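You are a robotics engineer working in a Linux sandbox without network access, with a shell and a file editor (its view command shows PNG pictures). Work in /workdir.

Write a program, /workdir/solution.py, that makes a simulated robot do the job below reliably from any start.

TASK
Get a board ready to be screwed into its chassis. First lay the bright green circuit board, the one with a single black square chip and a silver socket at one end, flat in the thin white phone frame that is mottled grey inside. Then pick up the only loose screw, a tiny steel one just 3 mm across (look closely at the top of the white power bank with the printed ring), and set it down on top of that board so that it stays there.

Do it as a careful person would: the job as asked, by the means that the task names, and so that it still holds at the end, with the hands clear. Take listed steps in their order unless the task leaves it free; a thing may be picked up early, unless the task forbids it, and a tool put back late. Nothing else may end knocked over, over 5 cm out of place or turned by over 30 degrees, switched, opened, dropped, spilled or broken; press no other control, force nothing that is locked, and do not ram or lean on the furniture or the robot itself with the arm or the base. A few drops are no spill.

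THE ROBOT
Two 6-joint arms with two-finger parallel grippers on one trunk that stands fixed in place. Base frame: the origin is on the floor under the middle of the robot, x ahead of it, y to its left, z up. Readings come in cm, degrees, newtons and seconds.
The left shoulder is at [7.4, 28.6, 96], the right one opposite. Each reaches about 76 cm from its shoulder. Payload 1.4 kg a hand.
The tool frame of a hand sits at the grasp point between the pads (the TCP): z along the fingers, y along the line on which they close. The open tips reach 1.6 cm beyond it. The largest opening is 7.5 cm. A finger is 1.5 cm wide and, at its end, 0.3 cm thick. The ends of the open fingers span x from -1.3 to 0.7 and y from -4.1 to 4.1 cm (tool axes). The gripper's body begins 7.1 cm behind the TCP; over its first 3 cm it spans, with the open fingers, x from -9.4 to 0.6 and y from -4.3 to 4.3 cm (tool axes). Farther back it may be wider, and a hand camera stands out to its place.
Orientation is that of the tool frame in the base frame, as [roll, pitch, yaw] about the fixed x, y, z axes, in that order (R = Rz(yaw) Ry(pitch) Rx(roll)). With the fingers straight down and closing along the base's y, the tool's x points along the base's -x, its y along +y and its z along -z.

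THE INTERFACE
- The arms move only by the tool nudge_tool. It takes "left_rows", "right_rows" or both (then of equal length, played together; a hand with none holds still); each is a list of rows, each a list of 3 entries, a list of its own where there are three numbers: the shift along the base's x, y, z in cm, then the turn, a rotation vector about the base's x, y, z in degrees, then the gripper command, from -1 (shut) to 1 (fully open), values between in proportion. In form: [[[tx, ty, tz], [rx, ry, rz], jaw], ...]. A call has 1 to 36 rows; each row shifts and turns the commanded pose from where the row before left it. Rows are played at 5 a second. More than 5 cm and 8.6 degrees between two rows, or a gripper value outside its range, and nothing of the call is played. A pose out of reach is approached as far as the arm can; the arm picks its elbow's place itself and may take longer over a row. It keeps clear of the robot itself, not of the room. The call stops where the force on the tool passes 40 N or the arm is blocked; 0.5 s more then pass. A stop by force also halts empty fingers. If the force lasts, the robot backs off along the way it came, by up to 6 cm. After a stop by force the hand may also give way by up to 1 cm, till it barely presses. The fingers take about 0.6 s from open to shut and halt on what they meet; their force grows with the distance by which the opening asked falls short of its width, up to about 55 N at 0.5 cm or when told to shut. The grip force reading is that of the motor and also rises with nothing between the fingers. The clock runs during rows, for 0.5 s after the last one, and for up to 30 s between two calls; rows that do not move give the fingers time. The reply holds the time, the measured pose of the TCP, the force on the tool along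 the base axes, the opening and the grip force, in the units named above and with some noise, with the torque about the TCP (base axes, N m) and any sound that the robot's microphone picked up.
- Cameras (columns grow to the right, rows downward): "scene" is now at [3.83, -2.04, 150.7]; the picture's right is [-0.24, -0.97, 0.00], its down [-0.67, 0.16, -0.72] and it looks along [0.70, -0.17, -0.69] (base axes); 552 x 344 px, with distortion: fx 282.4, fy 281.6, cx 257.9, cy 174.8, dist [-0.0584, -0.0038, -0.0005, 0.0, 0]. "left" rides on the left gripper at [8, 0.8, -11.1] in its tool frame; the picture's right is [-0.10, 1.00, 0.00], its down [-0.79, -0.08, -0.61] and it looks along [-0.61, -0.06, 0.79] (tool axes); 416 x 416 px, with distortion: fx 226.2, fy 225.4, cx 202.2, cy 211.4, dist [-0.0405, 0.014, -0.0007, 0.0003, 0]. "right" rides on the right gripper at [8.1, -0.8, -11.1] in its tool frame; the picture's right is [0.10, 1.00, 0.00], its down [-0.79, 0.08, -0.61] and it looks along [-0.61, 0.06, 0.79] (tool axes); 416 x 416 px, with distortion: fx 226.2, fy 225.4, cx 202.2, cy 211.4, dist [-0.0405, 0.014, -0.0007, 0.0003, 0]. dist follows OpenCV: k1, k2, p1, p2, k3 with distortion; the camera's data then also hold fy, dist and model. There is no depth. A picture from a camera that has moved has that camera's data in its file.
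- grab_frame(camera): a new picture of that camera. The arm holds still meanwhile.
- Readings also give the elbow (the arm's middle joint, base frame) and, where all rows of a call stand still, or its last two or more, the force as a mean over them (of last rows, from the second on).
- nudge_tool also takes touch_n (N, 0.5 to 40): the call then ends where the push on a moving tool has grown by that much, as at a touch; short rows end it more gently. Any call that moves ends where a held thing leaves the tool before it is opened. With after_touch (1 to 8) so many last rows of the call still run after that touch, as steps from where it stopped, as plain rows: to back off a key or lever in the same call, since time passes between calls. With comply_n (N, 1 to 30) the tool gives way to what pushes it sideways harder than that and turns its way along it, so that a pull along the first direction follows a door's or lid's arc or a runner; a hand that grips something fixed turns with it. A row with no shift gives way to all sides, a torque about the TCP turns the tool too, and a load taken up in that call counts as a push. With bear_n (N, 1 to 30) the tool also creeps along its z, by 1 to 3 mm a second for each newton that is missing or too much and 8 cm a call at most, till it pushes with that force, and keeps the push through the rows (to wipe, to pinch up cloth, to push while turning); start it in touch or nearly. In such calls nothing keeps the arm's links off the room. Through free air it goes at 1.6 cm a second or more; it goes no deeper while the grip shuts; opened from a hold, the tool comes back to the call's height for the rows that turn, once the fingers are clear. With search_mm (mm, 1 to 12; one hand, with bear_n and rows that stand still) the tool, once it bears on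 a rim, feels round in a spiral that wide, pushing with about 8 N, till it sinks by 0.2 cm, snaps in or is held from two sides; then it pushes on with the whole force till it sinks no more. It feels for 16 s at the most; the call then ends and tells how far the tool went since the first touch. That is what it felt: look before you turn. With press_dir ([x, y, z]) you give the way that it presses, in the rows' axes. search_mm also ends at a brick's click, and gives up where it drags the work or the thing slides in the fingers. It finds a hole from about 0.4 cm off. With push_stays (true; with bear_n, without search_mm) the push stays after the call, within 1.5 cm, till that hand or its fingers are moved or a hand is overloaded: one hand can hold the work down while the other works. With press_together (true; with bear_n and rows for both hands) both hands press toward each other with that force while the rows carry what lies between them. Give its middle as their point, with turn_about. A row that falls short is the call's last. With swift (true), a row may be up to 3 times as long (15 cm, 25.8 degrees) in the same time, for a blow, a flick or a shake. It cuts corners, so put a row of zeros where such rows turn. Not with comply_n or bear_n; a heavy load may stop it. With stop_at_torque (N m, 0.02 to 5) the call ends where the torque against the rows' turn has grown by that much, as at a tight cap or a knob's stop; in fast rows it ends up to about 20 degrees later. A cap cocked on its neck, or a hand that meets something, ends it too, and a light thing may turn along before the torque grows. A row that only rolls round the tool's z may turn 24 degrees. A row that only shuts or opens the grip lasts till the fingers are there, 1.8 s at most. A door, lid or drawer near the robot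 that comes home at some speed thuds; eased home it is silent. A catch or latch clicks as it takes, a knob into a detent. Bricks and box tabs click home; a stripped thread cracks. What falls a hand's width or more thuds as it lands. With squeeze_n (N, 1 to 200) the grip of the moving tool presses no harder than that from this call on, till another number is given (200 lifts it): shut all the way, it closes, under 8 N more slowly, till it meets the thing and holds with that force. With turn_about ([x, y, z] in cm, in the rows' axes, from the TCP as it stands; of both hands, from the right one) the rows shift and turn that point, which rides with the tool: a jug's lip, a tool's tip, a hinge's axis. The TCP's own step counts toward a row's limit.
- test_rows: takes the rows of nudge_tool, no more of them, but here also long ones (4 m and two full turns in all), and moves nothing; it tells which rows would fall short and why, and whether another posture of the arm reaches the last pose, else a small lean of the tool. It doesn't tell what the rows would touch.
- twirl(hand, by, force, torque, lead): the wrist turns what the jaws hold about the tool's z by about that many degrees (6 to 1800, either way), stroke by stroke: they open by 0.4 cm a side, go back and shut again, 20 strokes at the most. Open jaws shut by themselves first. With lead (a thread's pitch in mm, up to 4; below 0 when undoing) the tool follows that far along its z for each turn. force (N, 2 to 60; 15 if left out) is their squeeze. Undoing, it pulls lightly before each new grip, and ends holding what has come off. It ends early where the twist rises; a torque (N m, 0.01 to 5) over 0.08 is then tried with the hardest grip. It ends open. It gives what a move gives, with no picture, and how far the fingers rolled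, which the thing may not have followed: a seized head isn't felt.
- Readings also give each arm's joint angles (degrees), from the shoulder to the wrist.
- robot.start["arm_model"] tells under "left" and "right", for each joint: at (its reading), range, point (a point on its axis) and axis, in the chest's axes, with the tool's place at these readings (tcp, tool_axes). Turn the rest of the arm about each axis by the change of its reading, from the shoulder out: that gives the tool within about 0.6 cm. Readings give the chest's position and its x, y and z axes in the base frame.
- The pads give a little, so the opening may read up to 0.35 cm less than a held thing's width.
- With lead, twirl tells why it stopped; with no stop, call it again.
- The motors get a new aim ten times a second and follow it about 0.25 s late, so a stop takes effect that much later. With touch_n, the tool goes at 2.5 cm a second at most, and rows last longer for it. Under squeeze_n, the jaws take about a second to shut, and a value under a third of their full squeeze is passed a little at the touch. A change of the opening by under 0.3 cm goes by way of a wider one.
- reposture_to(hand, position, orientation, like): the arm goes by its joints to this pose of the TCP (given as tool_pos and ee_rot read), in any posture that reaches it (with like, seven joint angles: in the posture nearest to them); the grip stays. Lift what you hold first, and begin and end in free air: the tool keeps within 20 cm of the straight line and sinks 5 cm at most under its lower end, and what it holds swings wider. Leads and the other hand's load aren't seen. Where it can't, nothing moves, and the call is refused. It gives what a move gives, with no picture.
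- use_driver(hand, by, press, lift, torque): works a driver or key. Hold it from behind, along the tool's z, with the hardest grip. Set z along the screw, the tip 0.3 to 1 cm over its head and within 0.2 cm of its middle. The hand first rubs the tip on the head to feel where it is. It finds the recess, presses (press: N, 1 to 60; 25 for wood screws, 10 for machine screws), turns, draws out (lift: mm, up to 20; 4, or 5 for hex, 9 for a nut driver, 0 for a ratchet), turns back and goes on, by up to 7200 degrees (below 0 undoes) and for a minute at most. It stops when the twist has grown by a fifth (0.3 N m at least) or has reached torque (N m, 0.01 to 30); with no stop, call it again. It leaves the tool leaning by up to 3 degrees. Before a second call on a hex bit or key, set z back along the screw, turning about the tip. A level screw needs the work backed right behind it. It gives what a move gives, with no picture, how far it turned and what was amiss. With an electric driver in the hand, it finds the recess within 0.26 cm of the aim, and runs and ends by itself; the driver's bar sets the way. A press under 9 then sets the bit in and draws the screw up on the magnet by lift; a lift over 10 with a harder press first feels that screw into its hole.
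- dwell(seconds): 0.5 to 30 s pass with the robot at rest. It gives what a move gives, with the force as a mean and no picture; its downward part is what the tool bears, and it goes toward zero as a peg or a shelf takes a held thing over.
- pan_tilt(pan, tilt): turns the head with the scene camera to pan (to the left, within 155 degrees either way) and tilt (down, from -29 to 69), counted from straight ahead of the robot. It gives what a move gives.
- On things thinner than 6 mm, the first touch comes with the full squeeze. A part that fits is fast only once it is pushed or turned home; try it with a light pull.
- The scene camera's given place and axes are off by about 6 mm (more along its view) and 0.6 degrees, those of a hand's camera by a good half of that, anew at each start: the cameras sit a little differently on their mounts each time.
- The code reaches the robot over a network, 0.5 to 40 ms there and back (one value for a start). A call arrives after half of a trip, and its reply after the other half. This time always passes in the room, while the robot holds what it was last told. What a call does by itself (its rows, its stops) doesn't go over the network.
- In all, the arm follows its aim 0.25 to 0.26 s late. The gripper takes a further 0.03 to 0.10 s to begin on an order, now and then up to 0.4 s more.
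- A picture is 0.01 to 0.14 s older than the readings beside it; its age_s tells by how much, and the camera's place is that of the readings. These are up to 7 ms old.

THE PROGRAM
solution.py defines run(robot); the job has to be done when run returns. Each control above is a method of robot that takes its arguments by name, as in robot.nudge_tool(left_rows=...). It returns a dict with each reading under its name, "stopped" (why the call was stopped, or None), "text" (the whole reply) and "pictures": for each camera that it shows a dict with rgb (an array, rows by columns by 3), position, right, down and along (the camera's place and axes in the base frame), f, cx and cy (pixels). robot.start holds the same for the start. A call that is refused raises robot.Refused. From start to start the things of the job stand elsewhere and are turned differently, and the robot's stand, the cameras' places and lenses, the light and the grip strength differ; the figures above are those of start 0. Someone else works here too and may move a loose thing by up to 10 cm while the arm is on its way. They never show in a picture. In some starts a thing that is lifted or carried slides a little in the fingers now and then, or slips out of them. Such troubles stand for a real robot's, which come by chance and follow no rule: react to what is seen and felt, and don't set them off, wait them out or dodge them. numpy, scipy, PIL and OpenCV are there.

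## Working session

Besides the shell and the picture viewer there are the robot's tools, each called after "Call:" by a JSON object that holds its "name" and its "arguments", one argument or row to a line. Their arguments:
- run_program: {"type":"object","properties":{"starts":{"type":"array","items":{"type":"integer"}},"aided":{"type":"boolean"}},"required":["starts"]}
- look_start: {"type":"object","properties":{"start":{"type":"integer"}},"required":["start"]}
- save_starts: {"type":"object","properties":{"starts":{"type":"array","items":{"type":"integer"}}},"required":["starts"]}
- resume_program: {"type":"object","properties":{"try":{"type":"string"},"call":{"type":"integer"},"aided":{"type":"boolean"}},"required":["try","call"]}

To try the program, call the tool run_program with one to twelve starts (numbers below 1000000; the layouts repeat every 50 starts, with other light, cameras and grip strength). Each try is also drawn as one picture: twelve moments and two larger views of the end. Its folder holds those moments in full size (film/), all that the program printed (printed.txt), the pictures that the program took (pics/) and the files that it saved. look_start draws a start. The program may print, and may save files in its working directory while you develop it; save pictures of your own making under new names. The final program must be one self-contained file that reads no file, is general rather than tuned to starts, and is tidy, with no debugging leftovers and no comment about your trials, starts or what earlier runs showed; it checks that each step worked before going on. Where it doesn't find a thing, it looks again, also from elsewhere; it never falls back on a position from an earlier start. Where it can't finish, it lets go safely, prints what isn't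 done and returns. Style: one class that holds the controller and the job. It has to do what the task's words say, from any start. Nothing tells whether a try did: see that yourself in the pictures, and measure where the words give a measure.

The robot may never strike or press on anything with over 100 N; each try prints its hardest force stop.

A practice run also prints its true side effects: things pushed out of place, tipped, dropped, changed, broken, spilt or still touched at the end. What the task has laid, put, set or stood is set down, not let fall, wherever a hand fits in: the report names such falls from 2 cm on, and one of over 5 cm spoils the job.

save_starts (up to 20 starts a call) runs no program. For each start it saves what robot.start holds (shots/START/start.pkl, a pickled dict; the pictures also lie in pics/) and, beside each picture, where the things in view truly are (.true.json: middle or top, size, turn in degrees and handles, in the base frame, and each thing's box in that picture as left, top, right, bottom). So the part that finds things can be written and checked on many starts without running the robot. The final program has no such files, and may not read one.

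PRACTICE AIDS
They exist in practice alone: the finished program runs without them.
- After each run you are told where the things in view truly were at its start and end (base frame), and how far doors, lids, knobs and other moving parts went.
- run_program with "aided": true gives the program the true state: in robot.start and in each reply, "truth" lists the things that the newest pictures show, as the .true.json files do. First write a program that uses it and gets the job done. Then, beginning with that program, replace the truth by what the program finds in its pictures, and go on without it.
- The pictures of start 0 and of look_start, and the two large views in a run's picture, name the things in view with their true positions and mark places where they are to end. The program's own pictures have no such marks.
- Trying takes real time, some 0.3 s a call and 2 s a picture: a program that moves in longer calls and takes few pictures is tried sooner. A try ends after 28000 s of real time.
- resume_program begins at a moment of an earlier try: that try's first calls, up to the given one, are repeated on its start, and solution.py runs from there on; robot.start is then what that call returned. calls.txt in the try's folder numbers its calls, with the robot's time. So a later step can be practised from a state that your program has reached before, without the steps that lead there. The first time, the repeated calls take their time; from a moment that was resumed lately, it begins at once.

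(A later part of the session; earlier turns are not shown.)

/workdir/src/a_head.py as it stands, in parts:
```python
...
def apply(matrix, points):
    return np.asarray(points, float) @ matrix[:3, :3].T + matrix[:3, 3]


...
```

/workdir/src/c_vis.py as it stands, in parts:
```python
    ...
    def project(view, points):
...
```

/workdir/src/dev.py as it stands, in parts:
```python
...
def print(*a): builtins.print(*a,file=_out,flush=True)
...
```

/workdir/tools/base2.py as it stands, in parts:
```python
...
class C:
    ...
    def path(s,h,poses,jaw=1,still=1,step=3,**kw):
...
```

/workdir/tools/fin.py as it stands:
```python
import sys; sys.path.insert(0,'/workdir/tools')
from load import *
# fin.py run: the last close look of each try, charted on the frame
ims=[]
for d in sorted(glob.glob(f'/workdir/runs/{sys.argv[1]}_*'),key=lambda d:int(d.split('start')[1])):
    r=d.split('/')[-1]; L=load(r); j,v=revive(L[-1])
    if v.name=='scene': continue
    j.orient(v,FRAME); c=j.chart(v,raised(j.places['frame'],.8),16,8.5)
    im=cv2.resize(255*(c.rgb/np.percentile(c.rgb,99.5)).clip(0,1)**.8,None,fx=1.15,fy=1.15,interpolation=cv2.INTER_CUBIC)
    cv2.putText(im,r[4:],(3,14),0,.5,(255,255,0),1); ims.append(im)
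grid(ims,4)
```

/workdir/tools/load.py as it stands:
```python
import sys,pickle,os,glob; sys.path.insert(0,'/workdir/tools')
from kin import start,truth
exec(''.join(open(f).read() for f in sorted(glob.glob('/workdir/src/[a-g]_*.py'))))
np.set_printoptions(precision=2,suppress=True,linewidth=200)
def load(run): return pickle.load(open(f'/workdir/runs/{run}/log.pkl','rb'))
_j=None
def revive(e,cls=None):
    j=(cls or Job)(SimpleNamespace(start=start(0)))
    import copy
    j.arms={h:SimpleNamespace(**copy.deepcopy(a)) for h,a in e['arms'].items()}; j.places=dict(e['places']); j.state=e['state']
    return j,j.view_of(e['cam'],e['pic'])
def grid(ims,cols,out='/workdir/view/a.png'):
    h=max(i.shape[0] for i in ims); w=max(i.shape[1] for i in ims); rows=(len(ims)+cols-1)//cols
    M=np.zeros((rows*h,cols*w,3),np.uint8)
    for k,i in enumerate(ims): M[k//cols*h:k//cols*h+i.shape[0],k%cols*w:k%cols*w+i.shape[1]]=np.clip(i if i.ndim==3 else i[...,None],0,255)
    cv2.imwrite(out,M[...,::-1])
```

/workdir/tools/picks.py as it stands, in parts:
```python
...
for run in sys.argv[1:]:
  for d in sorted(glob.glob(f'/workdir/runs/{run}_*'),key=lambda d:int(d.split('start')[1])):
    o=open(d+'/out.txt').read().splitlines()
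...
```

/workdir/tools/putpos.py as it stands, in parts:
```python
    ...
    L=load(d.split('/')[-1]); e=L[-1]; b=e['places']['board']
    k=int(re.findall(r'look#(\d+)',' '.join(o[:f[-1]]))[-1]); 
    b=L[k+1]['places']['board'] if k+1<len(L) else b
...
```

Call:
{"name": "run_program", "arguments": {
  "starts": [200,205,207,208,209,211,214,215,216,217,218,219],
  "aided": true
}}

```text
start 200: the program ran to its end; ended at 444 s after 239 calls; force stops 0; side effects: none; picture: runs/043_start200/film.png
truly, at the start (base frame, cm): charging board middle [44.2, -21.7, 76.3], turned -178.0 degrees; white phone frame middle [68.2, -15.0, 76.3], turned 47.0 degrees; wireless power bank middle [52.9, 10.0, 76.9], turned 0.0 degrees; power bank button middle [55.4, 1.9, 77.9], slid to -0.0 (shut 0.0, open 0.2)
truly, at the end (base frame, cm): charging board middle [72.1, -21.2, 76.9], turned -134.0 degrees; white phone frame middle [72.0, -20.7, 76.3], turned 44.0 degrees; wireless power bank middle [52.9, 9.9, 76.9], turned 0.0 degrees
truly, parts that move: power bank button slides from 0 (shut) to 2 (open) mm: -0 at the start, -0 to -0 on the way, -0 at the end; hot plate dial turns from -50 (shut) to 50 (open) degrees: -50 at the start, -50 to -50 on the way, -50 at the end; charger lid turns from 0 (shut) to 105 (open) degrees: -0 at the start, -0 to -0 on the way, -0 at the end; charger power button slides from 0 (shut) to 2 (open) mm: -0 at the start, -0 to -0 on the way, -0 at the end; hot plate power button slides from 0 (shut) to 2 (open) mm: -0 at the start, -0 to -0 on the way, -0 at the end

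start 205: the program ran to its end; ended at 331 s after 181 calls; force stops 0; side effects: none; picture: runs/043_start205/film.png
truly, at the start (base frame, cm): charging board middle [49.2, -19.9, 76.3], turned 150.0 degrees; white phone frame middle [56.6, -4.7, 76.3], turned -165.0 degrees; wireless power bank middle [47.9, 15.0, 76.9], turned 0.0 degrees; power bank button middle [50.4, 6.9, 77.9], slid to -0.0 (shut 0.0, open 0.2); red opened phone middle [68.5, 7.0, 76.4], turned -90.0 degrees
truly, at the end (base frame, cm): charging board middle [49.9, -4.1, 76.9], turned -170.0 degrees; white phone frame middle [50.3, -4.6, 76.3], turned -166.0 degrees; wireless power bank middle [47.9, 15.0, 76.9], turned 0.0 degrees; power bank button middle [50.4, 6.9, 77.9], slid to -0.0 (shut 0.0, open 0.2)
truly, parts that move: power bank button slides from 0 (shut) to 2 (open) mm: -0 at the start, -0 to -0 on the way, -0 at the end; hot plate dial turns from -50 (shut) to 50 (open) degrees: -50 at the start, -50 to -50 on the way, -50 at the end; hot plate power button slides from 0 (shut) to 2 (open) mm: -0 at the start, -0 to -0 on the way, -0 at the end; charger lid turns from 0 (shut) to 105 (open) degrees: -0 at the start, -0 to -0 on the way, -0 at the end; charger power button slides from 0 (shut) to 2 (open) mm: -0 at the start, -0 to -0 on the way, -0 at the end

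start 207: the program ran to its end; ended at 319 s after 162 calls; force stops 0; side effects: none; picture: runs/043_start207/film.png
truly, at the start (base frame, cm): charging board middle [58.9, -24.5, 76.3], turned 177.0 degrees; white phone frame middle [67.5, -8.5, 76.3], turned 86.0 degrees; wireless power bank middle [52.9, 15.0, 76.9], turned 0.0 degrees; power bank button middle [55.4, 6.9, 77.9], slid to -0.0 (shut 0.0, open 0.2)
truly, at the end (base frame, cm): charging board middle [67.4, -8.5, 76.9], turned -94.0 degrees; white phone frame middle [67.5, -8.5, 76.3], turned 86.0 degrees; wireless power bank middle [52.9, 15.0, 76.9], turned 0.0 degrees
truly, parts that move: power bank button slides from 0 (shut) to 2 (open) mm: -0 at the start, -0 to -0 on the way, -0 at the end; hot plate dial turns from -50 (shut) to 50 (open) degrees: -50 at the start, -50 to -50 on the way, -50 at the end; hot plate power button slides from 0 (shut) to 2 (open) mm: -0 at the start, -0 to -0 on the way, -0 at the end; charger lid turns from 0 (shut) to 105 (open) degrees: -0 at the start, -0 to -0 on the way, -0 at the end; charger power button slides from 0 (shut) to 2 (open) mm: -0 at the start, -0 to -0 on the way, -0 at the end

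start 208: the program ran to its end; ended at 1628 s after 879 calls; force stops 0; side effects: loose screw tipped; picture: runs/043_start208/film.png
truly, at the start (base frame, cm): charging board middle [40.8, -30.0, 76.3], turned -30.0 degrees; white phone frame middle [43.8, -10.6, 76.3], turned 44.0 degrees; wireless power bank middle [47.9, 10.0, 76.9], turned 0.0 degrees; power bank button middle [50.4, 1.9, 77.9], slid to -0.0 (shut 0.0, open 0.2); red opened phone middle [68.5, 2.0, 76.4], turned -90.0 degrees
truly, at the end (base frame, cm): charging board middle [44.0, -10.5, 76.9], turned 44.0 degrees; white phone frame middle [43.8, -10.6, 76.3], turned 44.0 degrees; wireless power bank middle [47.8, 9.7, 76.9], turned 0.0 degrees
truly, parts that move: power bank button slides from 0 (shut) to 2 (open) mm: -0 at the start, -0 to -0 on the way, -0 at the end; hot plate dial turns from -50 (shut) to 50 (open) degrees: -50 at the start, -50 to -50 on the way, -50 at the end; charger lid turns from 0 (shut) to 105 (open) degrees: -0 at the start, -0 to -0 on the way, -0 at the end; hot plate power button slides from 0 (shut) to 2 (open) mm: -0 at the start, -0 to -0 on the way, -0 at the end; alcohol spray bottle trigger turns from 0 (shut) to 20 (open) degrees: -0 at the start, -0 to -0 on the way, -0 at the end; right mat lid turns from 0 (shut) to 142 (open) degrees: -0 at the start, -0 to -0 on the way, -0 at the end; middle mat lid turns from 0 (shut) to 142 (open) degrees: -0 at the start, -0 to -0 on the way, -0 at the end; charger power button slides from 0 (shut) to 2 (open) mm: -0 at the start, -0 to -0 on the way, -0 at the end

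start 209: the program ran to its end; ended at 229 s after 100 calls; force stops 0; side effects: loose screw tipped; picture: runs/043_start209/film.png
truly, at the start (base frame, cm): charging board middle [41.1, -3.6, 76.3], turned -122.0 degrees; white phone frame middle [65.4, 0.0, 76.3], turned -23.0 degrees; power bank button middle [50.4, 11.9, 77.9], slid to -0.0 (shut 0.0, open 0.2); wireless power bank middle [47.9, 20.0, 76.9], turned 0.0 degrees; red opened phone middle [68.5, 12.0, 76.4], turned -90.0 degrees
truly, at the end (base frame, cm): charging board middle [65.2, -0.2, 76.9], turned -22.0 degrees; white phone frame middle [65.5, -0.1, 76.3], turned -23.0 degrees; wireless power bank middle [47.9, 20.0, 76.9], turned 0.0 degrees; power bank button middle [50.4, 11.9, 77.9], slid to -0.0 (shut 0.0, open 0.2)
truly, parts that move: power bank button slides from 0 (shut) to 2 (open) mm: -0 at the start, -0 to -0 on the way, -0 at the end; hot plate dial turns from -50 (shut) to 50 (open) degrees: -50 at the start, -50 to -50 on the way, -50 at the end; charger lid turns from 0 (shut) to 105 (open) degrees: -0 at the start, -0 to -0 on the way, -0 at the end; alcohol spray bottle trigger turns from 0 (shut) to 20 (open) degrees: -0 at the start, -0 to -0 on the way, -0 at the end; hot plate power button slides from 0 (shut) to 2 (open) mm: -0 at the start, -0 to -0 on the way, -0 at the end

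start 211: the program ran to its end; ended at 194 s after 101 calls; force stops 0; side effects: none; picture: runs/043_start211/film.png
truly, at the start (base frame, cm): charging board middle [36.4, -16.1, 76.3], turned -80.0 degrees; white phone frame middle [57.6, -11.0, 76.3], turned 105.0 degrees; wireless power bank middle [42.9, 15.0, 76.9], turned 0.0 degrees; power bank button middle [45.4, 6.9, 77.9], slid to -0.0 (shut 0.0, open 0.2); red opened phone middle [63.5, 7.0, 76.4], turned -90.0 degrees
truly, at the end (base frame, cm): charging board middle [58.0, -10.7, 76.9], turned -76.0 degrees; white phone frame middle [57.6, -11.0, 76.3], turned 105.0 degrees; wireless power bank middle [42.9, 14.9, 76.9], turned 0.0 degrees
truly, parts that move: power bank button slides from 0 (shut) to 2 (open) mm: -0 at the start, -0 to -0 on the way, -0 at the end; hot plate dial turns from -50 (shut) to 50 (open) degrees: -50 at the start, -50 to -50 on the way, -50 at the end; charger lid turns from 0 (shut) to 105 (open) degrees: -0 at the start, -0 to -0 on the way, -0 at the end; charger power button slides from 0 (shut) to 2 (open) mm: -0 at the start, -0 to -0 on the way, -0 at the end; hot plate power button slides from 0 (shut) to 2 (open) mm: -0 at the start, -0 to -0 on the way, -0 at the end

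start 214: the program ran to its end; ended at 242 s after 125 calls; force stops 0; side effects: none; picture: runs/043_start214/film.png
truly, at the start (base frame, cm): charging board middle [35.0, -4.8, 76.3], turned -161.0 degrees; white phone frame middle [48.0, -2.0, 76.3], turned -90.0 degrees; wireless power bank middle [42.9, 15.0, 76.9], turned 0.0 degrees; power bank button middle [45.4, 6.9, 77.9], slid to -0.0 (shut 0.0, open 0.2); red opened phone middle [63.5, 7.0, 76.4], turned -90.0 degrees
truly, at the end (base frame, cm): charging board middle [48.1, -1.8, 76.9], turned -90.0 degrees; white phone frame middle [48.0, -2.1, 76.3], turned -90.0 degrees; wireless power bank middle [42.8, 14.8, 76.9], turned 0.0 degrees; power bank button middle [45.3, 6.7, 77.9], slid to -0.0 (shut 0.0, open 0.2)
truly, parts that move: power bank button slides from 0 (shut) to 2 (open) mm: -0 at the start, -0 to -0 on the way, -0 at the end; hot plate dial turns from -50 (shut) to 50 (open) degrees: -50 at the start, -50 to -50 on the way, -50 at the end; charger power button slides from 0 (shut) to 2 (open) mm: -0 at the start, -0 to -0 on the way, -0 at the end; charger lid turns from 0 (shut) to 105 (open) degrees: -0 at the start, -0 to -0 on the way, -0 at the end; hot plate power button slides from 0 (shut) to 2 (open) mm: -0 at the start, -0 to -0 on the way, -0 at the end

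start 215: the program ran to its end; ended at 259 s after 131 calls; force stops 0; side effects: loose screw tipped; picture: runs/043_start215/film.png
truly, at the start (base frame, cm): charging board middle [45.3, -24.0, 76.3], turned -169.0 degrees; white phone frame middle [62.8, -11.7, 76.3], turned -98.0 degrees; wireless power bank middle [47.9, 10.0, 76.9], turned 0.0 degrees; power bank button middle [50.4, 1.9, 77.9], slid to -0.0 (shut 0.0, open 0.2)
truly, at the end (base frame, cm): charging board middle [62.7, -11.9, 76.9], turned -98.0 degrees; white phone frame middle [62.8, -11.7, 76.3], turned -98.0 degrees; tiny loose screw middle [60.6, -14.1, 76.9], turned -56.0 degrees; wireless power bank middle [47.9, 10.0, 76.9], turned 0.0 degrees
truly, parts that move: power bank button slides from 0 (shut) to 2 (open) mm: -0 at the start, -0 to -0 on the way, -0 at the end; hot plate dial turns from -50 (shut) to 50 (open) degrees: -50 at the start, -50 to -50 on the way, -50 at the end; charger lid turns from 0 (shut) to 105 (open) degrees: -0 at the start, -0 to -0 on the way, -0 at the end; hot plate power button slides from 0 (shut) to 2 (open) mm: -0 at the start, -0 to -0 on the way, -0 at the end; charger power button slides from 0 (shut) to 2 (open) mm: -0 at the start, -0 to -0 on the way, -0 at the end

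start 216: the program ran to its end; ended at 193 s after 102 calls; force stops 0; side effects: none; picture: runs/043_start216/film.png
truly, at the start (base frame, cm): charging board middle [48.8, -27.4, 76.3], turned -178.0 degrees; white phone frame middle [50.9, -15.2, 76.3], turned 175.0 degrees; power bank button middle [45.4, 6.9, 77.9], slid to -0.0 (shut 0.0, open 0.2); wireless power bank middle [42.9, 15.0, 76.9], turned 0.0 degrees; red opened phone middle [63.5, 7.0, 76.4], turned -90.0 degrees
truly, at the end (base frame, cm): charging board middle [46.6, -9.2, 76.9], turned 175.0 degrees; white phone frame middle [46.8, -9.4, 76.3], turned 174.0 degrees; wireless power bank middle [42.9, 15.0, 76.9], turned 0.0 degrees
truly, parts that move: power bank button slides from 0 (shut) to 2 (open) mm: -0 at the start, -0 to -0 on the way, -0 at the end; hot plate dial turns from -50 (shut) to 50 (open) degrees: -50 at the start, -50 to -50 on the way, -50 at the end; charger lid turns from 0 (shut) to 105 (open) degrees: -0 at the start, -0 to -0 on the way, -0 at the end; hot plate power button slides from 0 (shut) to 2 (open) mm: -0 at the start, -0 to -0 on the way, -0 at the end; charger power button slides from 0 (shut) to 2 (open) mm: -0 at the start, -0 to -0 on the way, -0 at the end

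start 217: the program ran to its end; ended at 210 s after 102 calls; force stops 0; side effects: none; picture: runs/043_start217/film.png
truly, at the start (base frame, cm): charging board middle [44.1, -17.0, 76.3], turned -114.0 degrees; white phone frame middle [57.1, -2.7, 76.3], turned 150.0 degrees; power bank button middle [50.4, 11.9, 77.9], slid to -0.0 (shut 0.0, open 0.2); wireless power bank middle [47.9, 20.0, 76.9], turned 0.0 degrees; red opened phone middle [68.5, 12.0, 76.4], turned -90.0 degrees
truly, at the end (base frame, cm): charging board middle [57.4, -2.5, 76.9], turned -31.0 degrees; white phone frame middle [57.1, -2.7, 76.3], turned 150.0 degrees; wireless power bank middle [47.9, 19.9, 76.9], turned 0.0 degrees
truly, parts that move: power bank button slides from 0 (shut) to 2 (open) mm: -0 at the start, -0 to -0 on the way, -0 at the end; hot plate dial turns from -50 (shut) to 50 (open) degrees: -50 at the start, -50 to -50 on the way, -50 at the end; charger lid turns from 0 (shut) to 105 (open) degrees: -0 at the start, -0 to -0 on the way, -0 at the end; hot plate power button slides from 0 (shut) to 2 (open) mm: -0 at the start, -0 to -0 on the way, -0 at the end; alcohol spray bottle trigger turns from 0 (shut) to 20 (open) degrees: -0 at the start, -0 to -0 on the way, -0 at the end

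start 218: the program ran to its end; ended at 253 s after 128 calls; force stops 0; side effects: none; picture: runs/043_start218/film.png
truly, at the start (base frame, cm): charging board middle [44.6, -25.3, 76.3], turned -117.0 degrees; white phone frame middle [58.4, -10.8, 76.3], turned -4.0 degrees; wireless power bank middle [47.9, 10.0, 76.9], turned 0.0 degrees; power bank button middle [50.4, 1.9, 77.9], slid to -0.0 (shut 0.0, open 0.2); red opened phone middle [68.5, 2.0, 76.4], turned -90.0 degrees
truly, at the end (base frame, cm): charging board middle [53.9, -14.2, 76.9], turned 176.0 degrees; white phone frame middle [53.9, -14.3, 76.3], turned -4.0 degrees; wireless power bank middle [47.9, 10.0, 76.9], turned 0.0 degrees
truly, parts that move: power bank button slides from 0 (shut) to 2 (open) mm: -0 at the start, -0 to -0 on the way, -0 at the end; hot plate dial turns from -50 (shut) to 50 (open) degrees: -50 at the start, -50 to -50 on the way, -50 at the end; charger lid turns from 0 (shut) to 105 (open) degrees: -0 at the start, -0 to -0 on the way, -0 at the end; hot plate power button slides from 0 (shut) to 2 (open) mm: -0 at the start, -0 to -0 on the way, -0 at the end; charger power button slides from 0 (shut) to 2 (open) mm: -0 at the start, -0 to -0 on the way, -0 at the end

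start 219: the program ran to its end; ended at 473 s after 258 calls; force stops 0; side effects: none; picture: runs/043_start219/film.png
truly, at the start (base frame, cm): charging board middle [39.3, -29.7, 76.3], turned 34.0 degrees; white phone frame middle [62.9, -11.8, 76.3], turned -86.0 degrees; wireless power bank middle [47.9, 10.0, 76.9], turned 0.0 degrees; power bank button middle [50.4, 1.9, 77.9], slid to -0.0 (shut 0.0, open 0.2); red opened phone middle [68.5, 2.0, 76.4], turned -90.0 degrees
truly, at the end (base frame, cm): charging board middle [63.4, -11.7, 76.9], turned 95.0 degrees; white phone frame middle [62.9, -11.8, 76.3], turned -86.0 degrees; wireless power bank middle [47.9, 10.0, 76.9], turned 0.0 degrees
truly, parts that move: power bank button slides from 0 (shut) to 2 (open) mm: -0 at the start, -0 to -0 on the way, -0 at the end; hot plate dial turns from -50 (shut) to 50 (open) degrees: -50 at the start, -50 to -50 on the way, -50 at the end; charger lid turns from 0 (shut) to 105 (open) degrees: -0 at the start, -0 to -0 on the way, -0 at the end; hot plate power button slides from 0 (shut) to 2 (open) mm: -0 at the start, -0 to -0 on the way, -0 at the end; charger power button slides from 0 (shut) to 2 (open) mm: -0 at the start, -0 to -0 on the way, -0 at the end; alcohol spray bottle trigger turns from 0 (shut) to 20 (open) degrees: -0 at the start, -0 to -0 on the way, -0 at the end
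```

```bash
cd /workdir; python3 tools/res.py 043 v | sed 's/ [0-9.]*s | / | /g; s/power bank/bank/g'; python3 tools/picks.py 043; python3 tools/putpos.py 043 2>&1 | grep -v -i -e warn -e print; python3 tools/fin.py 043
```

```text
043_start200 board -0.3 -0.4 0.6 yaw 2 | screw 2.0 -1.2 0.0 tilt 0 at look 40/40 t=436
    !: the right hand's target doesn't stay put. | FOUND [53.1  11.38 77.8 ] bank | PLAN left bank ((-14, 6, 0), 0) | !: the fingers missed the screw. | FOUND [53.07 11.18 77.8 ] bank | PLAN left bank ((-14, 6, 0), 0) | PICKED lean 14 l op 0.1 4.5  329.4 | FOUND [46.55 -2.4  76.  ] None | PLAN right board ((2.1, -1.2, 0.16), 42) | PICKED lean 8 r op 0.0 55.1  396.0 | FOUND [ 70.29 -21.37  76.16] board
043_start205 board 0.3 -0.6 0.6 yaw -4 | screw 1.3 -5.1 -0.8 tilt 0 at look 29/34 t=323
    !: the right hand stopped: stopped in row 13 (right hand): the held thing left the tool; t | FOUND [48.06 16.48 77.8 ] bank | PLAN left board ((2.1, -1.2, 0.16), 18) | PICKED lean 8 l op 0.24 9.0  203.0 | !: the left hand stopped: stopped in row 15 (left hand): the held thing left the tool; the | FOUND [47.42  1.12 76.  ] None | PLAN right board ((2, 0, 0.16), 8) | PICKED lean 12 r op 0.0 56.0  292.9 | FOUND [48.34 -4.95 76.16] board
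043_start207 board -0.0 0.1 0.6 yaw 0 | screw -16.6 -18.3 1.0 tilt 0 at look 16/30 t=310
    FOUND [53.05 16.85 77.8 ] bank | PLAN left bank ((-16, 6, 0), 0) | !: the screw is no longer where it was. | FOUND [50.37  9.34 77.8 ] bank | PLAN left bank ((-16, 6, 0), 0) | PICKED lean 12 l op 0.24 10.3  190.3 | FOUND [47.6  -1.42 76.  ] None | PLAN right board ((2.1, -1.2, 0.16), 42) | PICKED lean 12 r op 0.0 56.5  273.3 | FOUND [ 66.71 -10.13  76.16] board
043_start208 board 0.2 -0.1 0.6 yaw 0 | screw -0.5 1.5 0.0 tilt 116 at look 317/319 t=1621
    FOUND [47.96 11.47 77.8 ] bank | PLAN left board ((-0.3, 1.4, 0.16), 14) | PICKED lean 8 l op 0.23 9.6  149.6 | !: the screw is nowhere to be seen. | FOUND [50.73 14.63 77.8 ] bank | PLAN left board ((2, 0, 0.16), 18) | PICKED lean 8 l op 0.0 18.4  375.7 | FOUND [50.81 14.65 77.8 ] bank | PLAN left board ((-0.3, 1.4, 0.16), 14) | !: the fingers missed the screw. | FOUND [50.76 14.52 77.8 ] bank | PLAN left board ((0, 0, 0.16), 18) | !: the screw is no longer where it was. | FOUND [50.49 14.48 77.8 ] bank | PLAN left board ((0, 0, 0.16), 18) | !: the fingers missed the screw. | !: the screw is nowhere to be seen. | FOUND [50.54 14.42 77.8 ] bank | PLAN left board ((0, 0, 0.16), 18) | !: the screw is no longer where it was. | FOUND [50.51 14.4  77.8 ] bank | PLAN left board ((2.1, 1.2, 0.16), 16) | !: the screw is no longer where it was. | !: the screw is nowhere to be seen. | !: the screw is nowhere to be seen. | !: the screw is nowhere to be seen. | FOUND [50.96 14.51 77.8 ] bank | PLAN left board ((0, 0, 0.16), 18) | !: the screw is no longer where it was. | !: the screw is nowhere to be seen. | Not done: the screw isn't set on the board.
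043_start209 board -0.2 -0.2 0.6 yaw 1 | screw -0.2 -0.2 0.0 tilt 120 at look 19/19 t=221
    FOUND [48.06 21.68 77.8 ] bank | PLAN left board ((0, 0, 0.16), 46) | PICKED lean 10 l op 0.23 11.5  171.8 | FOUND [65.07 -0.16 76.16] board
043_start211 board 0.2 -0.5 0.6 yaw -1 | screw -30.4 -8.0 1.0 tilt 0 at look 11/19 t=186
    FOUND [43.05 17.   77.8 ] bank | PLAN left board ((-0.3, -1.4, 0.16), 44) | PICKED lean 8 l op 0.0 59.4  141.6 | FOUND [ 56.88 -10.55  76.16] board
043_start214 board -0.3 0.1 0.6 yaw 0 | screw -18.7 -5.2 1.0 tilt 0 at look 18/26 t=234
    !: the right hand stopped: stopped in row 20 (right hand): the held thing left the tool; t | FOUND [42.92 15.9  77.8 ] bank | PLAN left board ((2.1, -1.2, 0.16), 14) | PICKED lean 8 l op 0.28 7.3  189.4 | FOUND [46.96 -3.58 76.16] board
043_start215 board 0.2 -0.1 0.6 yaw 0 | screw 2.5 -1.8 0.0 tilt 116 at look 25/25 t=250
    FOUND [48.14 12.12 77.8 ] bank | PLAN left bank ((-14, 6, 0), 0) | !: the screw is no longer where it was. | FOUND [46.46  5.4  77.8 ] bank | PLAN right board ((2.1, -1.2, 0.16), 24) | PICKED lean 18 r op 0.25 9.6  215.8 | FOUND [ 60.86 -13.55  76.16] board
043_start216 board 0.2 -0.2 0.6 yaw 1 | screw 2.4 1.0 0.0 tilt 0 at look 19/19 t=186
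    FOUND [43.12 17.01 77.8 ] bank | PLAN left board ((2.1, 1.2, 0.16), 22) | PICKED lean 8 l op 0.0 49.9  142.8 | FOUND [44.02 -9.74 76.16] board
043_start217 board -0.2 -0.3 0.6 yaw -1 | screw -20.7 16.0 1.0 tilt 0 at look 10/18 t=202
    FOUND [48.08 21.98 77.8 ] bank | PLAN left board ((0, 0, 0.16), 30) | PICKED lean 8 l op 0.26 10.4  156.1 | FOUND [57.07 -2.53 76.16] board
043_start218 board -0.0 0.1 0.6 yaw 0 | screw 7.8 -25.6 1.0 tilt 0 at look 18/26 t=246
    !: the right hand stopped: stopped in row 4 (right hand): the held thing left the tool; th | FOUND [48.05 12.07 77.8 ] bank | PLAN left board ((2.1, -1.2, 0.16), 36) | PICKED lean 8 l op 0.0 54.0  200.9 | FOUND [ 52.   -12.77  76.16] board
043_start219 board -0.1 0.5 0.6 yaw 1 | screw 10.7 20.3 -0.8 tilt 0 at look 47/52 t=465
    !: the right hand stopped: stopped in row 16 (right hand): the held thing left the tool; t | FOUND [48.03 11.99 77.8 ] bank | PLAN left bank ((-14, 6, 0), 0) | PICKED lean 8 l op 0.04 13.6  203.5 | FOUND [42.46 -4.24 76.  ] None | PLAN right board ((0, 0, 0.16), 36) | PICKED lean 8 r op 0.0 27.5  292.5 | FOUND [42.42 -3.42 76.  ] None | PLAN right board ((-0.3, 1.4, 0.16), 32) | PICKED lean 8 r op 0.0 51.1  430.3 | FOUND [ 62.65 -12.53  76.16] board
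043_start200  l bank L ? miss [-0.24  0.05] rise 0.08 pre -0.05 shut 0.54 dxy 0.01 0.29 lag 0.56 op 0.0 14.5 MISS
043_start200  l bank L 14 miss [-0.18 -0.07] rise 0.08 pre -0.04 shut 0.03 dxy 0.08 0.07 lag 0.57 op 0.1 4.8 
043_start200  r wood L 8 miss [-0.06 -0.07] rise 0.04 pre -0.03 shut 0.10 dxy 0.02 0.11 lag 0.52 op 0.0 54.4 
043_start205  l bank L 8 miss [-0.19 -0.04] rise 0.07 pre -0.05 shut -0.02 dxy 0.04 0.03 lag 0.48 op 0.24 9.1 
043_start205  r wood L 12 miss [0.1  0.15] rise 0.03 pre -0.01 shut -0.01 dxy 0.19 0.03 lag 0.57 op 0.0 55.9 
043_start207  l bank L 12 miss [-0.1   0.05] rise 0.07 pre 0.05 shut -0.04 dxy 0.08 0.09 lag 0.64 op 0.24 9.4 
043_start207  r wood L 12 miss [-0.09  0.01] rise 0.06 pre -0.04 shut 0.00 dxy 0.05 0.02 lag 0.55 op 0.0 56.7 
043_start208  l bank L 8 miss [ 0.   -0.02] rise 0.09 pre -0.02 shut 0.00 dxy 0.06 0.10 lag 0.55 op 0.23 9.2 
043_start208  l bank L 8 miss [-0.08  0.01] rise 0.04 pre 0.01 shut -0.01 dxy 0.13 0.06 lag 0.54 op 0.0 18.7 MISS
043_start208  l bank L ? miss [0.1  0.03] rise 0.07 pre -0.02 shut 0.02 dxy 0.18 0.15 lag 0.53 op 0.0 0.0 MISS
043_start208  l bank L ? miss [-0.09  0.08] rise 0.09 pre 0.01 shut -0.01 dxy 0.16 0.00 lag 0.59 op 0.0 0.1 MISS
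043_start209  l bank L 10 miss [-0.22  0.01] rise 0.07 pre -0.06 shut 0.00 dxy 0.11 0.01 lag 0.46 op 0.23 11.1 
043_start211  l bank L 8 miss [-0.14  0.04] rise 0.05 pre -0.05 shut 0.02 dxy 0.11 0.02 lag 0.41 op 0.0 59.4 
043_start214  l bank L 8 miss [-0.2   0.07] rise 0.05 pre -0.04 shut 0.00 dxy 0.18 0.04 lag 0.44 op 0.28 6.8 
043_start215  r bank L 18 miss [-0.06  0.11] rise 0.05 pre 0.06 shut -0.02 dxy 0.09 0.04 lag 0.67 op 0.25 9.9 
043_start216  l bank L 8 miss [-0.12  0.07] rise 0.06 pre -0.02 shut 0.04 dxy 0.08 0.06 lag 0.45 op 0.0 50.4 
043_start217  l bank L 8 miss [-0.18 -0.07] rise 0.07 pre -0.05 shut 0.02 dxy 0.21 0.10 lag 0.47 op 0.26 10.2 
043_start218  l bank L 8 miss [-0.05 -0.03] rise 0.11 pre -0.07 shut 0.01 dxy 0.12 0.04 lag 0.52 op 0.0 53.8 
043_start219  l bank L 8 miss [-0.14 -0.02] rise 0.13 pre -0.12 shut 0.02 dxy 0.14 0.04 lag 0.50 op 0.04 13.0 
043_start219  r wood L 8 miss [-0.19 -0.13] rise 0.02 pre 0.00 shut -0.02 dxy 0.08 0.04 lag 0.49 op 0.0 27.8 MISS
043_start219  r wood L 8 miss [-0.04  0.04] rise 0.02 pre 0.03 shut -0.01 dxy 0.04 0.03 lag 0.50 op 0.0 51.3 
043_start200 r lean 42 spot [ 2.1 -1.2] at [ 1.8 -1. ] out 0.31 side 0.04 miss out 0.40 side 0.13 z -0.04
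043_start205 r lean 8 spot [2. 0.] at [1.9 0.7] out -0.14 side -0.72 miss out -0.05 side 0.07 z -0.00
043_start207 r lean 42 spot [ 2.1 -1.2] at [ 1.7 -0.9] out 0.47 side 0.28 miss out 0.45 side 0.10 z 0.06
043_start209 l lean 46 spot [0. 0.] at [-0.  -0.2] out -0.03 side -0.16 miss out 0.38 side 0.04 z 0.14
043_start211 l lean 44 spot [-0.3 -1.4] at [-0.1 -1.4] out 0.14 side -0.10 miss out 0.48 side -0.08 z -0.00
043_start214 l lean 14 spot [ 2.1 -1.2] at [ 2.1 -1.3] out -0.08 side -0.01 miss out 0.48 side -0.09 z 0.01
043_start215 r lean 24 spot [ 2.1 -1.2] at [ 2.3 -1.8] out -0.61 side 0.01 miss out 0.19 side 0.10 z -0.05
043_start216 l lean 22 spot [2.1 1.2] at [2.5 1. ] out -0.40 side -0.09 miss out 0.09 side -0.10 z -0.01
043_start217 l lean 30 spot [0. 0.] at [-0.4 -0.2] out -0.38 side -0.23 miss out 0.08 side -0.08 z 0.06
043_start218 l lean 36 spot [ 2.1 -1.2] at [ 2.  -0.9] out 0.27 side -0.18 miss out 0.24 side -0.35 z 0.02
043_start219 r lean 32 spot [-0.3  1.4] at [-0.5  1.2] out 0.20 side -0.23 miss out 0.31 side -0.28 z 0.06/workdir/tools/fin.py:9: RuntimeWarning: invalid value encountered in divide
  im=cv2.resize(255*(c.rgb/np.percentile(c.rgb,99.5)).clip(0,1)**.8,None,fx=1.15,fy=1.15,interpolation=cv2.INTER_CUBIC)
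/workdir/tools/load.py:15: RuntimeWarning: invalid value encountered in cast
  for k,i in enumerate(ims): M[k//cols*h:k//cols*h+i.shape[0],k%cols*w:k%cols*w+i.shape[1]]=np.clip(i if i.ndim==3 else i[...,None],0,255)
```

View /workdir/view/a.png

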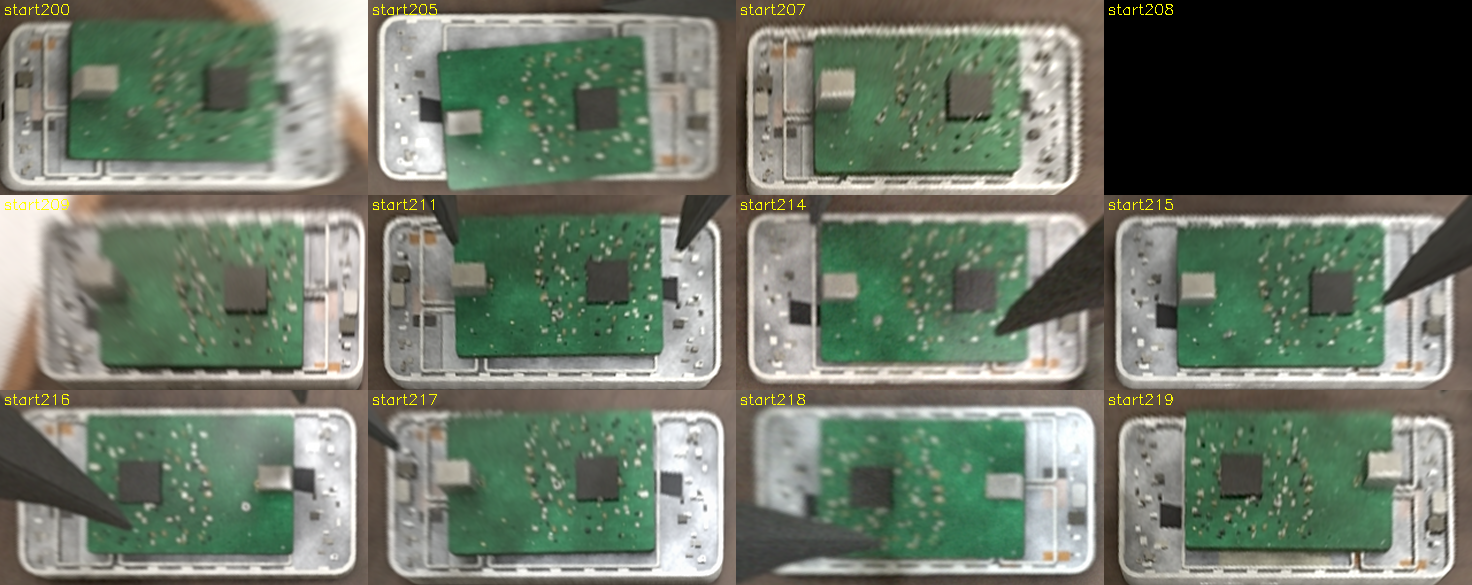

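```bash
cd /workdir; for s in 208 209 215; do echo == $s; sed -n '/PICKED/,$p' runs/043_start$s/out.txt | grep -v "spot " | head -12 | cut -c1-210; grep -o "screw\[.*" runs/043_start$s/out.txt | uniq | head -5; done; python3 - <<'E'
import pickle
L=pickle.load(open('runs/043_start209/log.pkl','rb'))
for e in L:
    if 'tiny loose screw' in e['truth']: print(e['truth']['tiny loose screw'])
E
```

```text
== 208
    PICKED lean 8 l true [48.42 11.22 79.44] lag [-0.42  0.15 -0.86] [0.6 1.3 0. ] F [6.8, -2.9, -2.0] op 0.23 9.6  149.6
  look#17 left t=154 board[43.7, -10.4, 76.9]/44.0/0
    poised l true [ 42.3  -11.11  78.27] lag [ 0.02 -0.11  0.13] [-0.3 -0.2  0. ] F [1.1, -1.2, 0.6] op 0.23 9.5  157.8
    trace z-floor/aim-floor 2.42/1.60 1.73/1.25 1.60/0.90 1.56/0.55 1.54/0.20 1.51/-0.15 1.61/0.94
    down l true [ 42.01 -10.96  76.95] lag [ 0.13 -0.23  0.67] [-0.4 -0.5  0. ] F [-4.9, 4.3, 1.4] op 0.23 9.4  164.7
    landed miss [ 0.01 -0.27  0.01] [-0.1 -0.   0. ] l true [ 42.01 -10.96  76.95] lag [ 0.13 -0.23  0.67] [-0.4 -0.5  0. ] F [-4.9, 4.3, 1.4] op 0.23 9.4  164.7
    jaw 0.7 l true [ 42.03 -10.98  76.96] lag [ 0.16 -0.25  0.68] [-0.5 -0.6  0. ] F [-3.38, 3.83, 1.28] op 0.63 0.1  165.8
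    jaw 7.5 l true [ 42.63 -11.7   79.99] lag [-0.25  0.24 -0.68] [ 0.6  0.7 -0.1] F [1.98, -1.83, -1.24] op 7.49 0.0  169.3
  look#18 right t=181 board[44.0, -10.4, 76.9]/44.0/0
    seated True [0.26 0.04 0.6 ] -0.4232883457438823
    specks board 4.3@[42.8 -8.6] 1.8@[48.  -8.4] 1.1@[46.6 -9.3]
  look#19 right t=183 board[44.0, -10.4, 76.9]/44.0/0
screw[47.9, 11.9, 77.9]/-90.0/0
screw[42.6, -9.7, 76.9]/17.0/116
screw[42.6, -9.8, 76.9]/17.0/116
== 209
    PICKED lean 10 l true [48.64 21.87 79.74] lag [-0.5   0.07 -0.56] [ 0.1  1.2 -0. ] F [0.7, -0.6, -1.3] op 0.23 11.5  171.8
  look#17 left t=177 board[65.2, -0.1, 76.9]/-22.0/0
    poised l true [65.23 -0.66 78.83] lag [-0.1   0.04  0.43] [-0.2 -0.   0.1] F [-1.2, -0.4, 0.7] op 0.23 12.0  180.9
    trace z-floor/aim-floor 2.50/1.60 2.07/1.25 1.75/0.90 1.67/0.55 1.67/0.20 1.62/-0.15 1.74/0.93
    down l true [65.38 -0.69 77.33] lag [ 0.38 -0.2   0.81] [-0.7 -1.2  0. ] F [4.2, -1.3, 0.9] op 0.23 11.1  187.8
    landed miss [ 0.36 -0.13  0.14] [-0.8 -1.2  0.1] l true [65.38 -0.69 77.33] lag [ 0.38 -0.2   0.81] [-0.7 -1.2  0. ] F [4.2, -1.3, 0.9] op 0.23 11.1  187.8
    jaw 0.7 l true [65.46 -0.75 77.36] lag [ 0.45 -0.26  0.84] [-0.8 -1.5  0. ] F [2.56, -1.41, -0.47] op 0.7 0.1  189.4
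    jaw 7.5 l true [65.95 -0.94 79.67] lag [-0.43  0.28 -1.39] [0.6 1.2 0. ] F [1.57, -1.03, -2.05] op 7.49 0.0  192.8
  look#18 right t=207 board[65.2, -0.2, 76.9]/-22.0/0
    seated True [0.28 0.22 0.6 ] -179.91674011470505
    specks board 10.3@[65.  -0.2] 1.3@[62.8  0.2] 0.9@[62.3 -0.9]
FOUND [65.07 -0.16 76.16] board
screw[47.9, 21.9, 77.9]/-90.0/0
screw[64.9, -0.3, 76.9]/-1.0/120
== 215
    PICKED lean 18 r true [46.58  6.52 79.34] lag [-0.23 -0.17 -0.96] [-0.6  0.7 -0. ] F [4.5, 4.1, -1.5] op 0.25 9.6  215.8
  look#23 right t=221 board[62.6, -11.9, 76.9]/-98.0/0 screw[61.2, -13.5, 79.9]/-28.0/103
    poised r true [ 61.75 -13.38  78.85] lag [0.32 0.19 0.65] [ 0.3 -0.7  0. ] F [-0.2, 0.8, 1.9] op 0.25 10.1  224.6
    trace z-floor/aim-floor 2.28/1.60 1.83/1.25 1.63/0.90 1.52/0.55 1.47/0.20 1.45/-0.15 1.55/0.85
    down r true [ 61.19 -13.53  76.95] lag [0.27 0.1  0.7 ] [ 0.2 -0.8  0. ] F [2.5, 0.9, 2.1] op 0.25 10.2  231.7
    landed miss [ 0.15  0.15 -0.05] [ 0.2 -0.   0. ] r true [ 61.19 -13.53  76.95] lag [0.27 0.1  0.7 ] [ 0.2 -0.8  0. ] F [2.5, 0.9, 2.1] op 0.25 10.2  231.7
    jaw 0.7 r true [ 61.3  -13.49  76.99] lag [0.37 0.14 0.74] [ 0.4 -1.1  0. ] F [0.5, 0.48, 1.73] op 0.69 0.2  233.1
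  look#24 right t=237 board[62.7, -11.9, 76.9]/-98.0/0 screw[60.6, -14.1, 76.9]/-56.0/116
    seated True [-0.28  0.02  0.6 ] -179.96954957721445
    specks board 16.2@[ 60.9 -13.6] 1.3@[ 63.1 -13.6] 0.8@[ 65.2 -12.4]
FOUND [ 60.86 -13.55  76.16] board
    jaw 7.5 r true [ 60.88 -12.22  83.69] lag [-0.13 -0.04 -0.69] [-0.   0.7  0. ] F [-1.08, -1.01, -1.68] op 7.5 0.1  238.8
screw[47.9, 11.9, 77.9]/-90.0/0
screw[46.3, 5.1, 77.9]/26.0/116
screw[61.2, -13.5, 79.9]/-28.0/103
screw[60.6, -14.1, 76.9]/-56.0/116
{'name': 'tiny loose screw', 'centre': [47.9, 21.9, 77.9], 'size': [0.3, 0.3, 0.3], 'yaw': -90.0, 'tilt': 0, 'foot_top_z': [77.8, 78.1]}
{'name': 'tiny loose screw', 'centre': [64.9, -0.3, 76.9], 'size': [0.3, 0.3, 0.3], 'yaw': -1.0, 'tilt': 120, 'foot_top_z': [76.7, 77.1]}
```

```bash
cd /workdir; cat > tools/held.py <<'E'
import sys; sys.path.insert(0,'/workdir/tools')
from load import *
import re
ims=[]
for run in sys.argv[1:]:
  for d in sorted(glob.glob(f'/workdir/runs/{run}_*'),key=lambda d:int(d.split('start')[1])):
    o=open(d+'/out.txt').read().splitlines(); L=load(d.split('/')[-1])
    for i,l in enumerate(o):
        if 'PICKED' in l and 'look#' in o[i+1]:
            k=int(re.search(r'look#(\d+)',o[i+1])[1]); j,v=revive(L[k]); c=j.project(v,apply(v.hand,[[.4,0,0]]))[0].round().astype(int)
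            im=v.rgb[c[1]-16:c[1]+16,c[0]-16:c[0]+16]; im=cv2.resize(255*(im/im.max())**.7,None,fx=5,fy=5,interpolation=cv2.INTER_CUBIC)
            cv2.putText(im,d.split('start')[1]+' '+'/'.join(l.split(' op ')[1].split()[:2]),(2,12),0,.42,(255,255,0),1); ims.append(im)
grid(ims,9)
E
python3 tools/held.py 042 043
```

```text
(no output)
```

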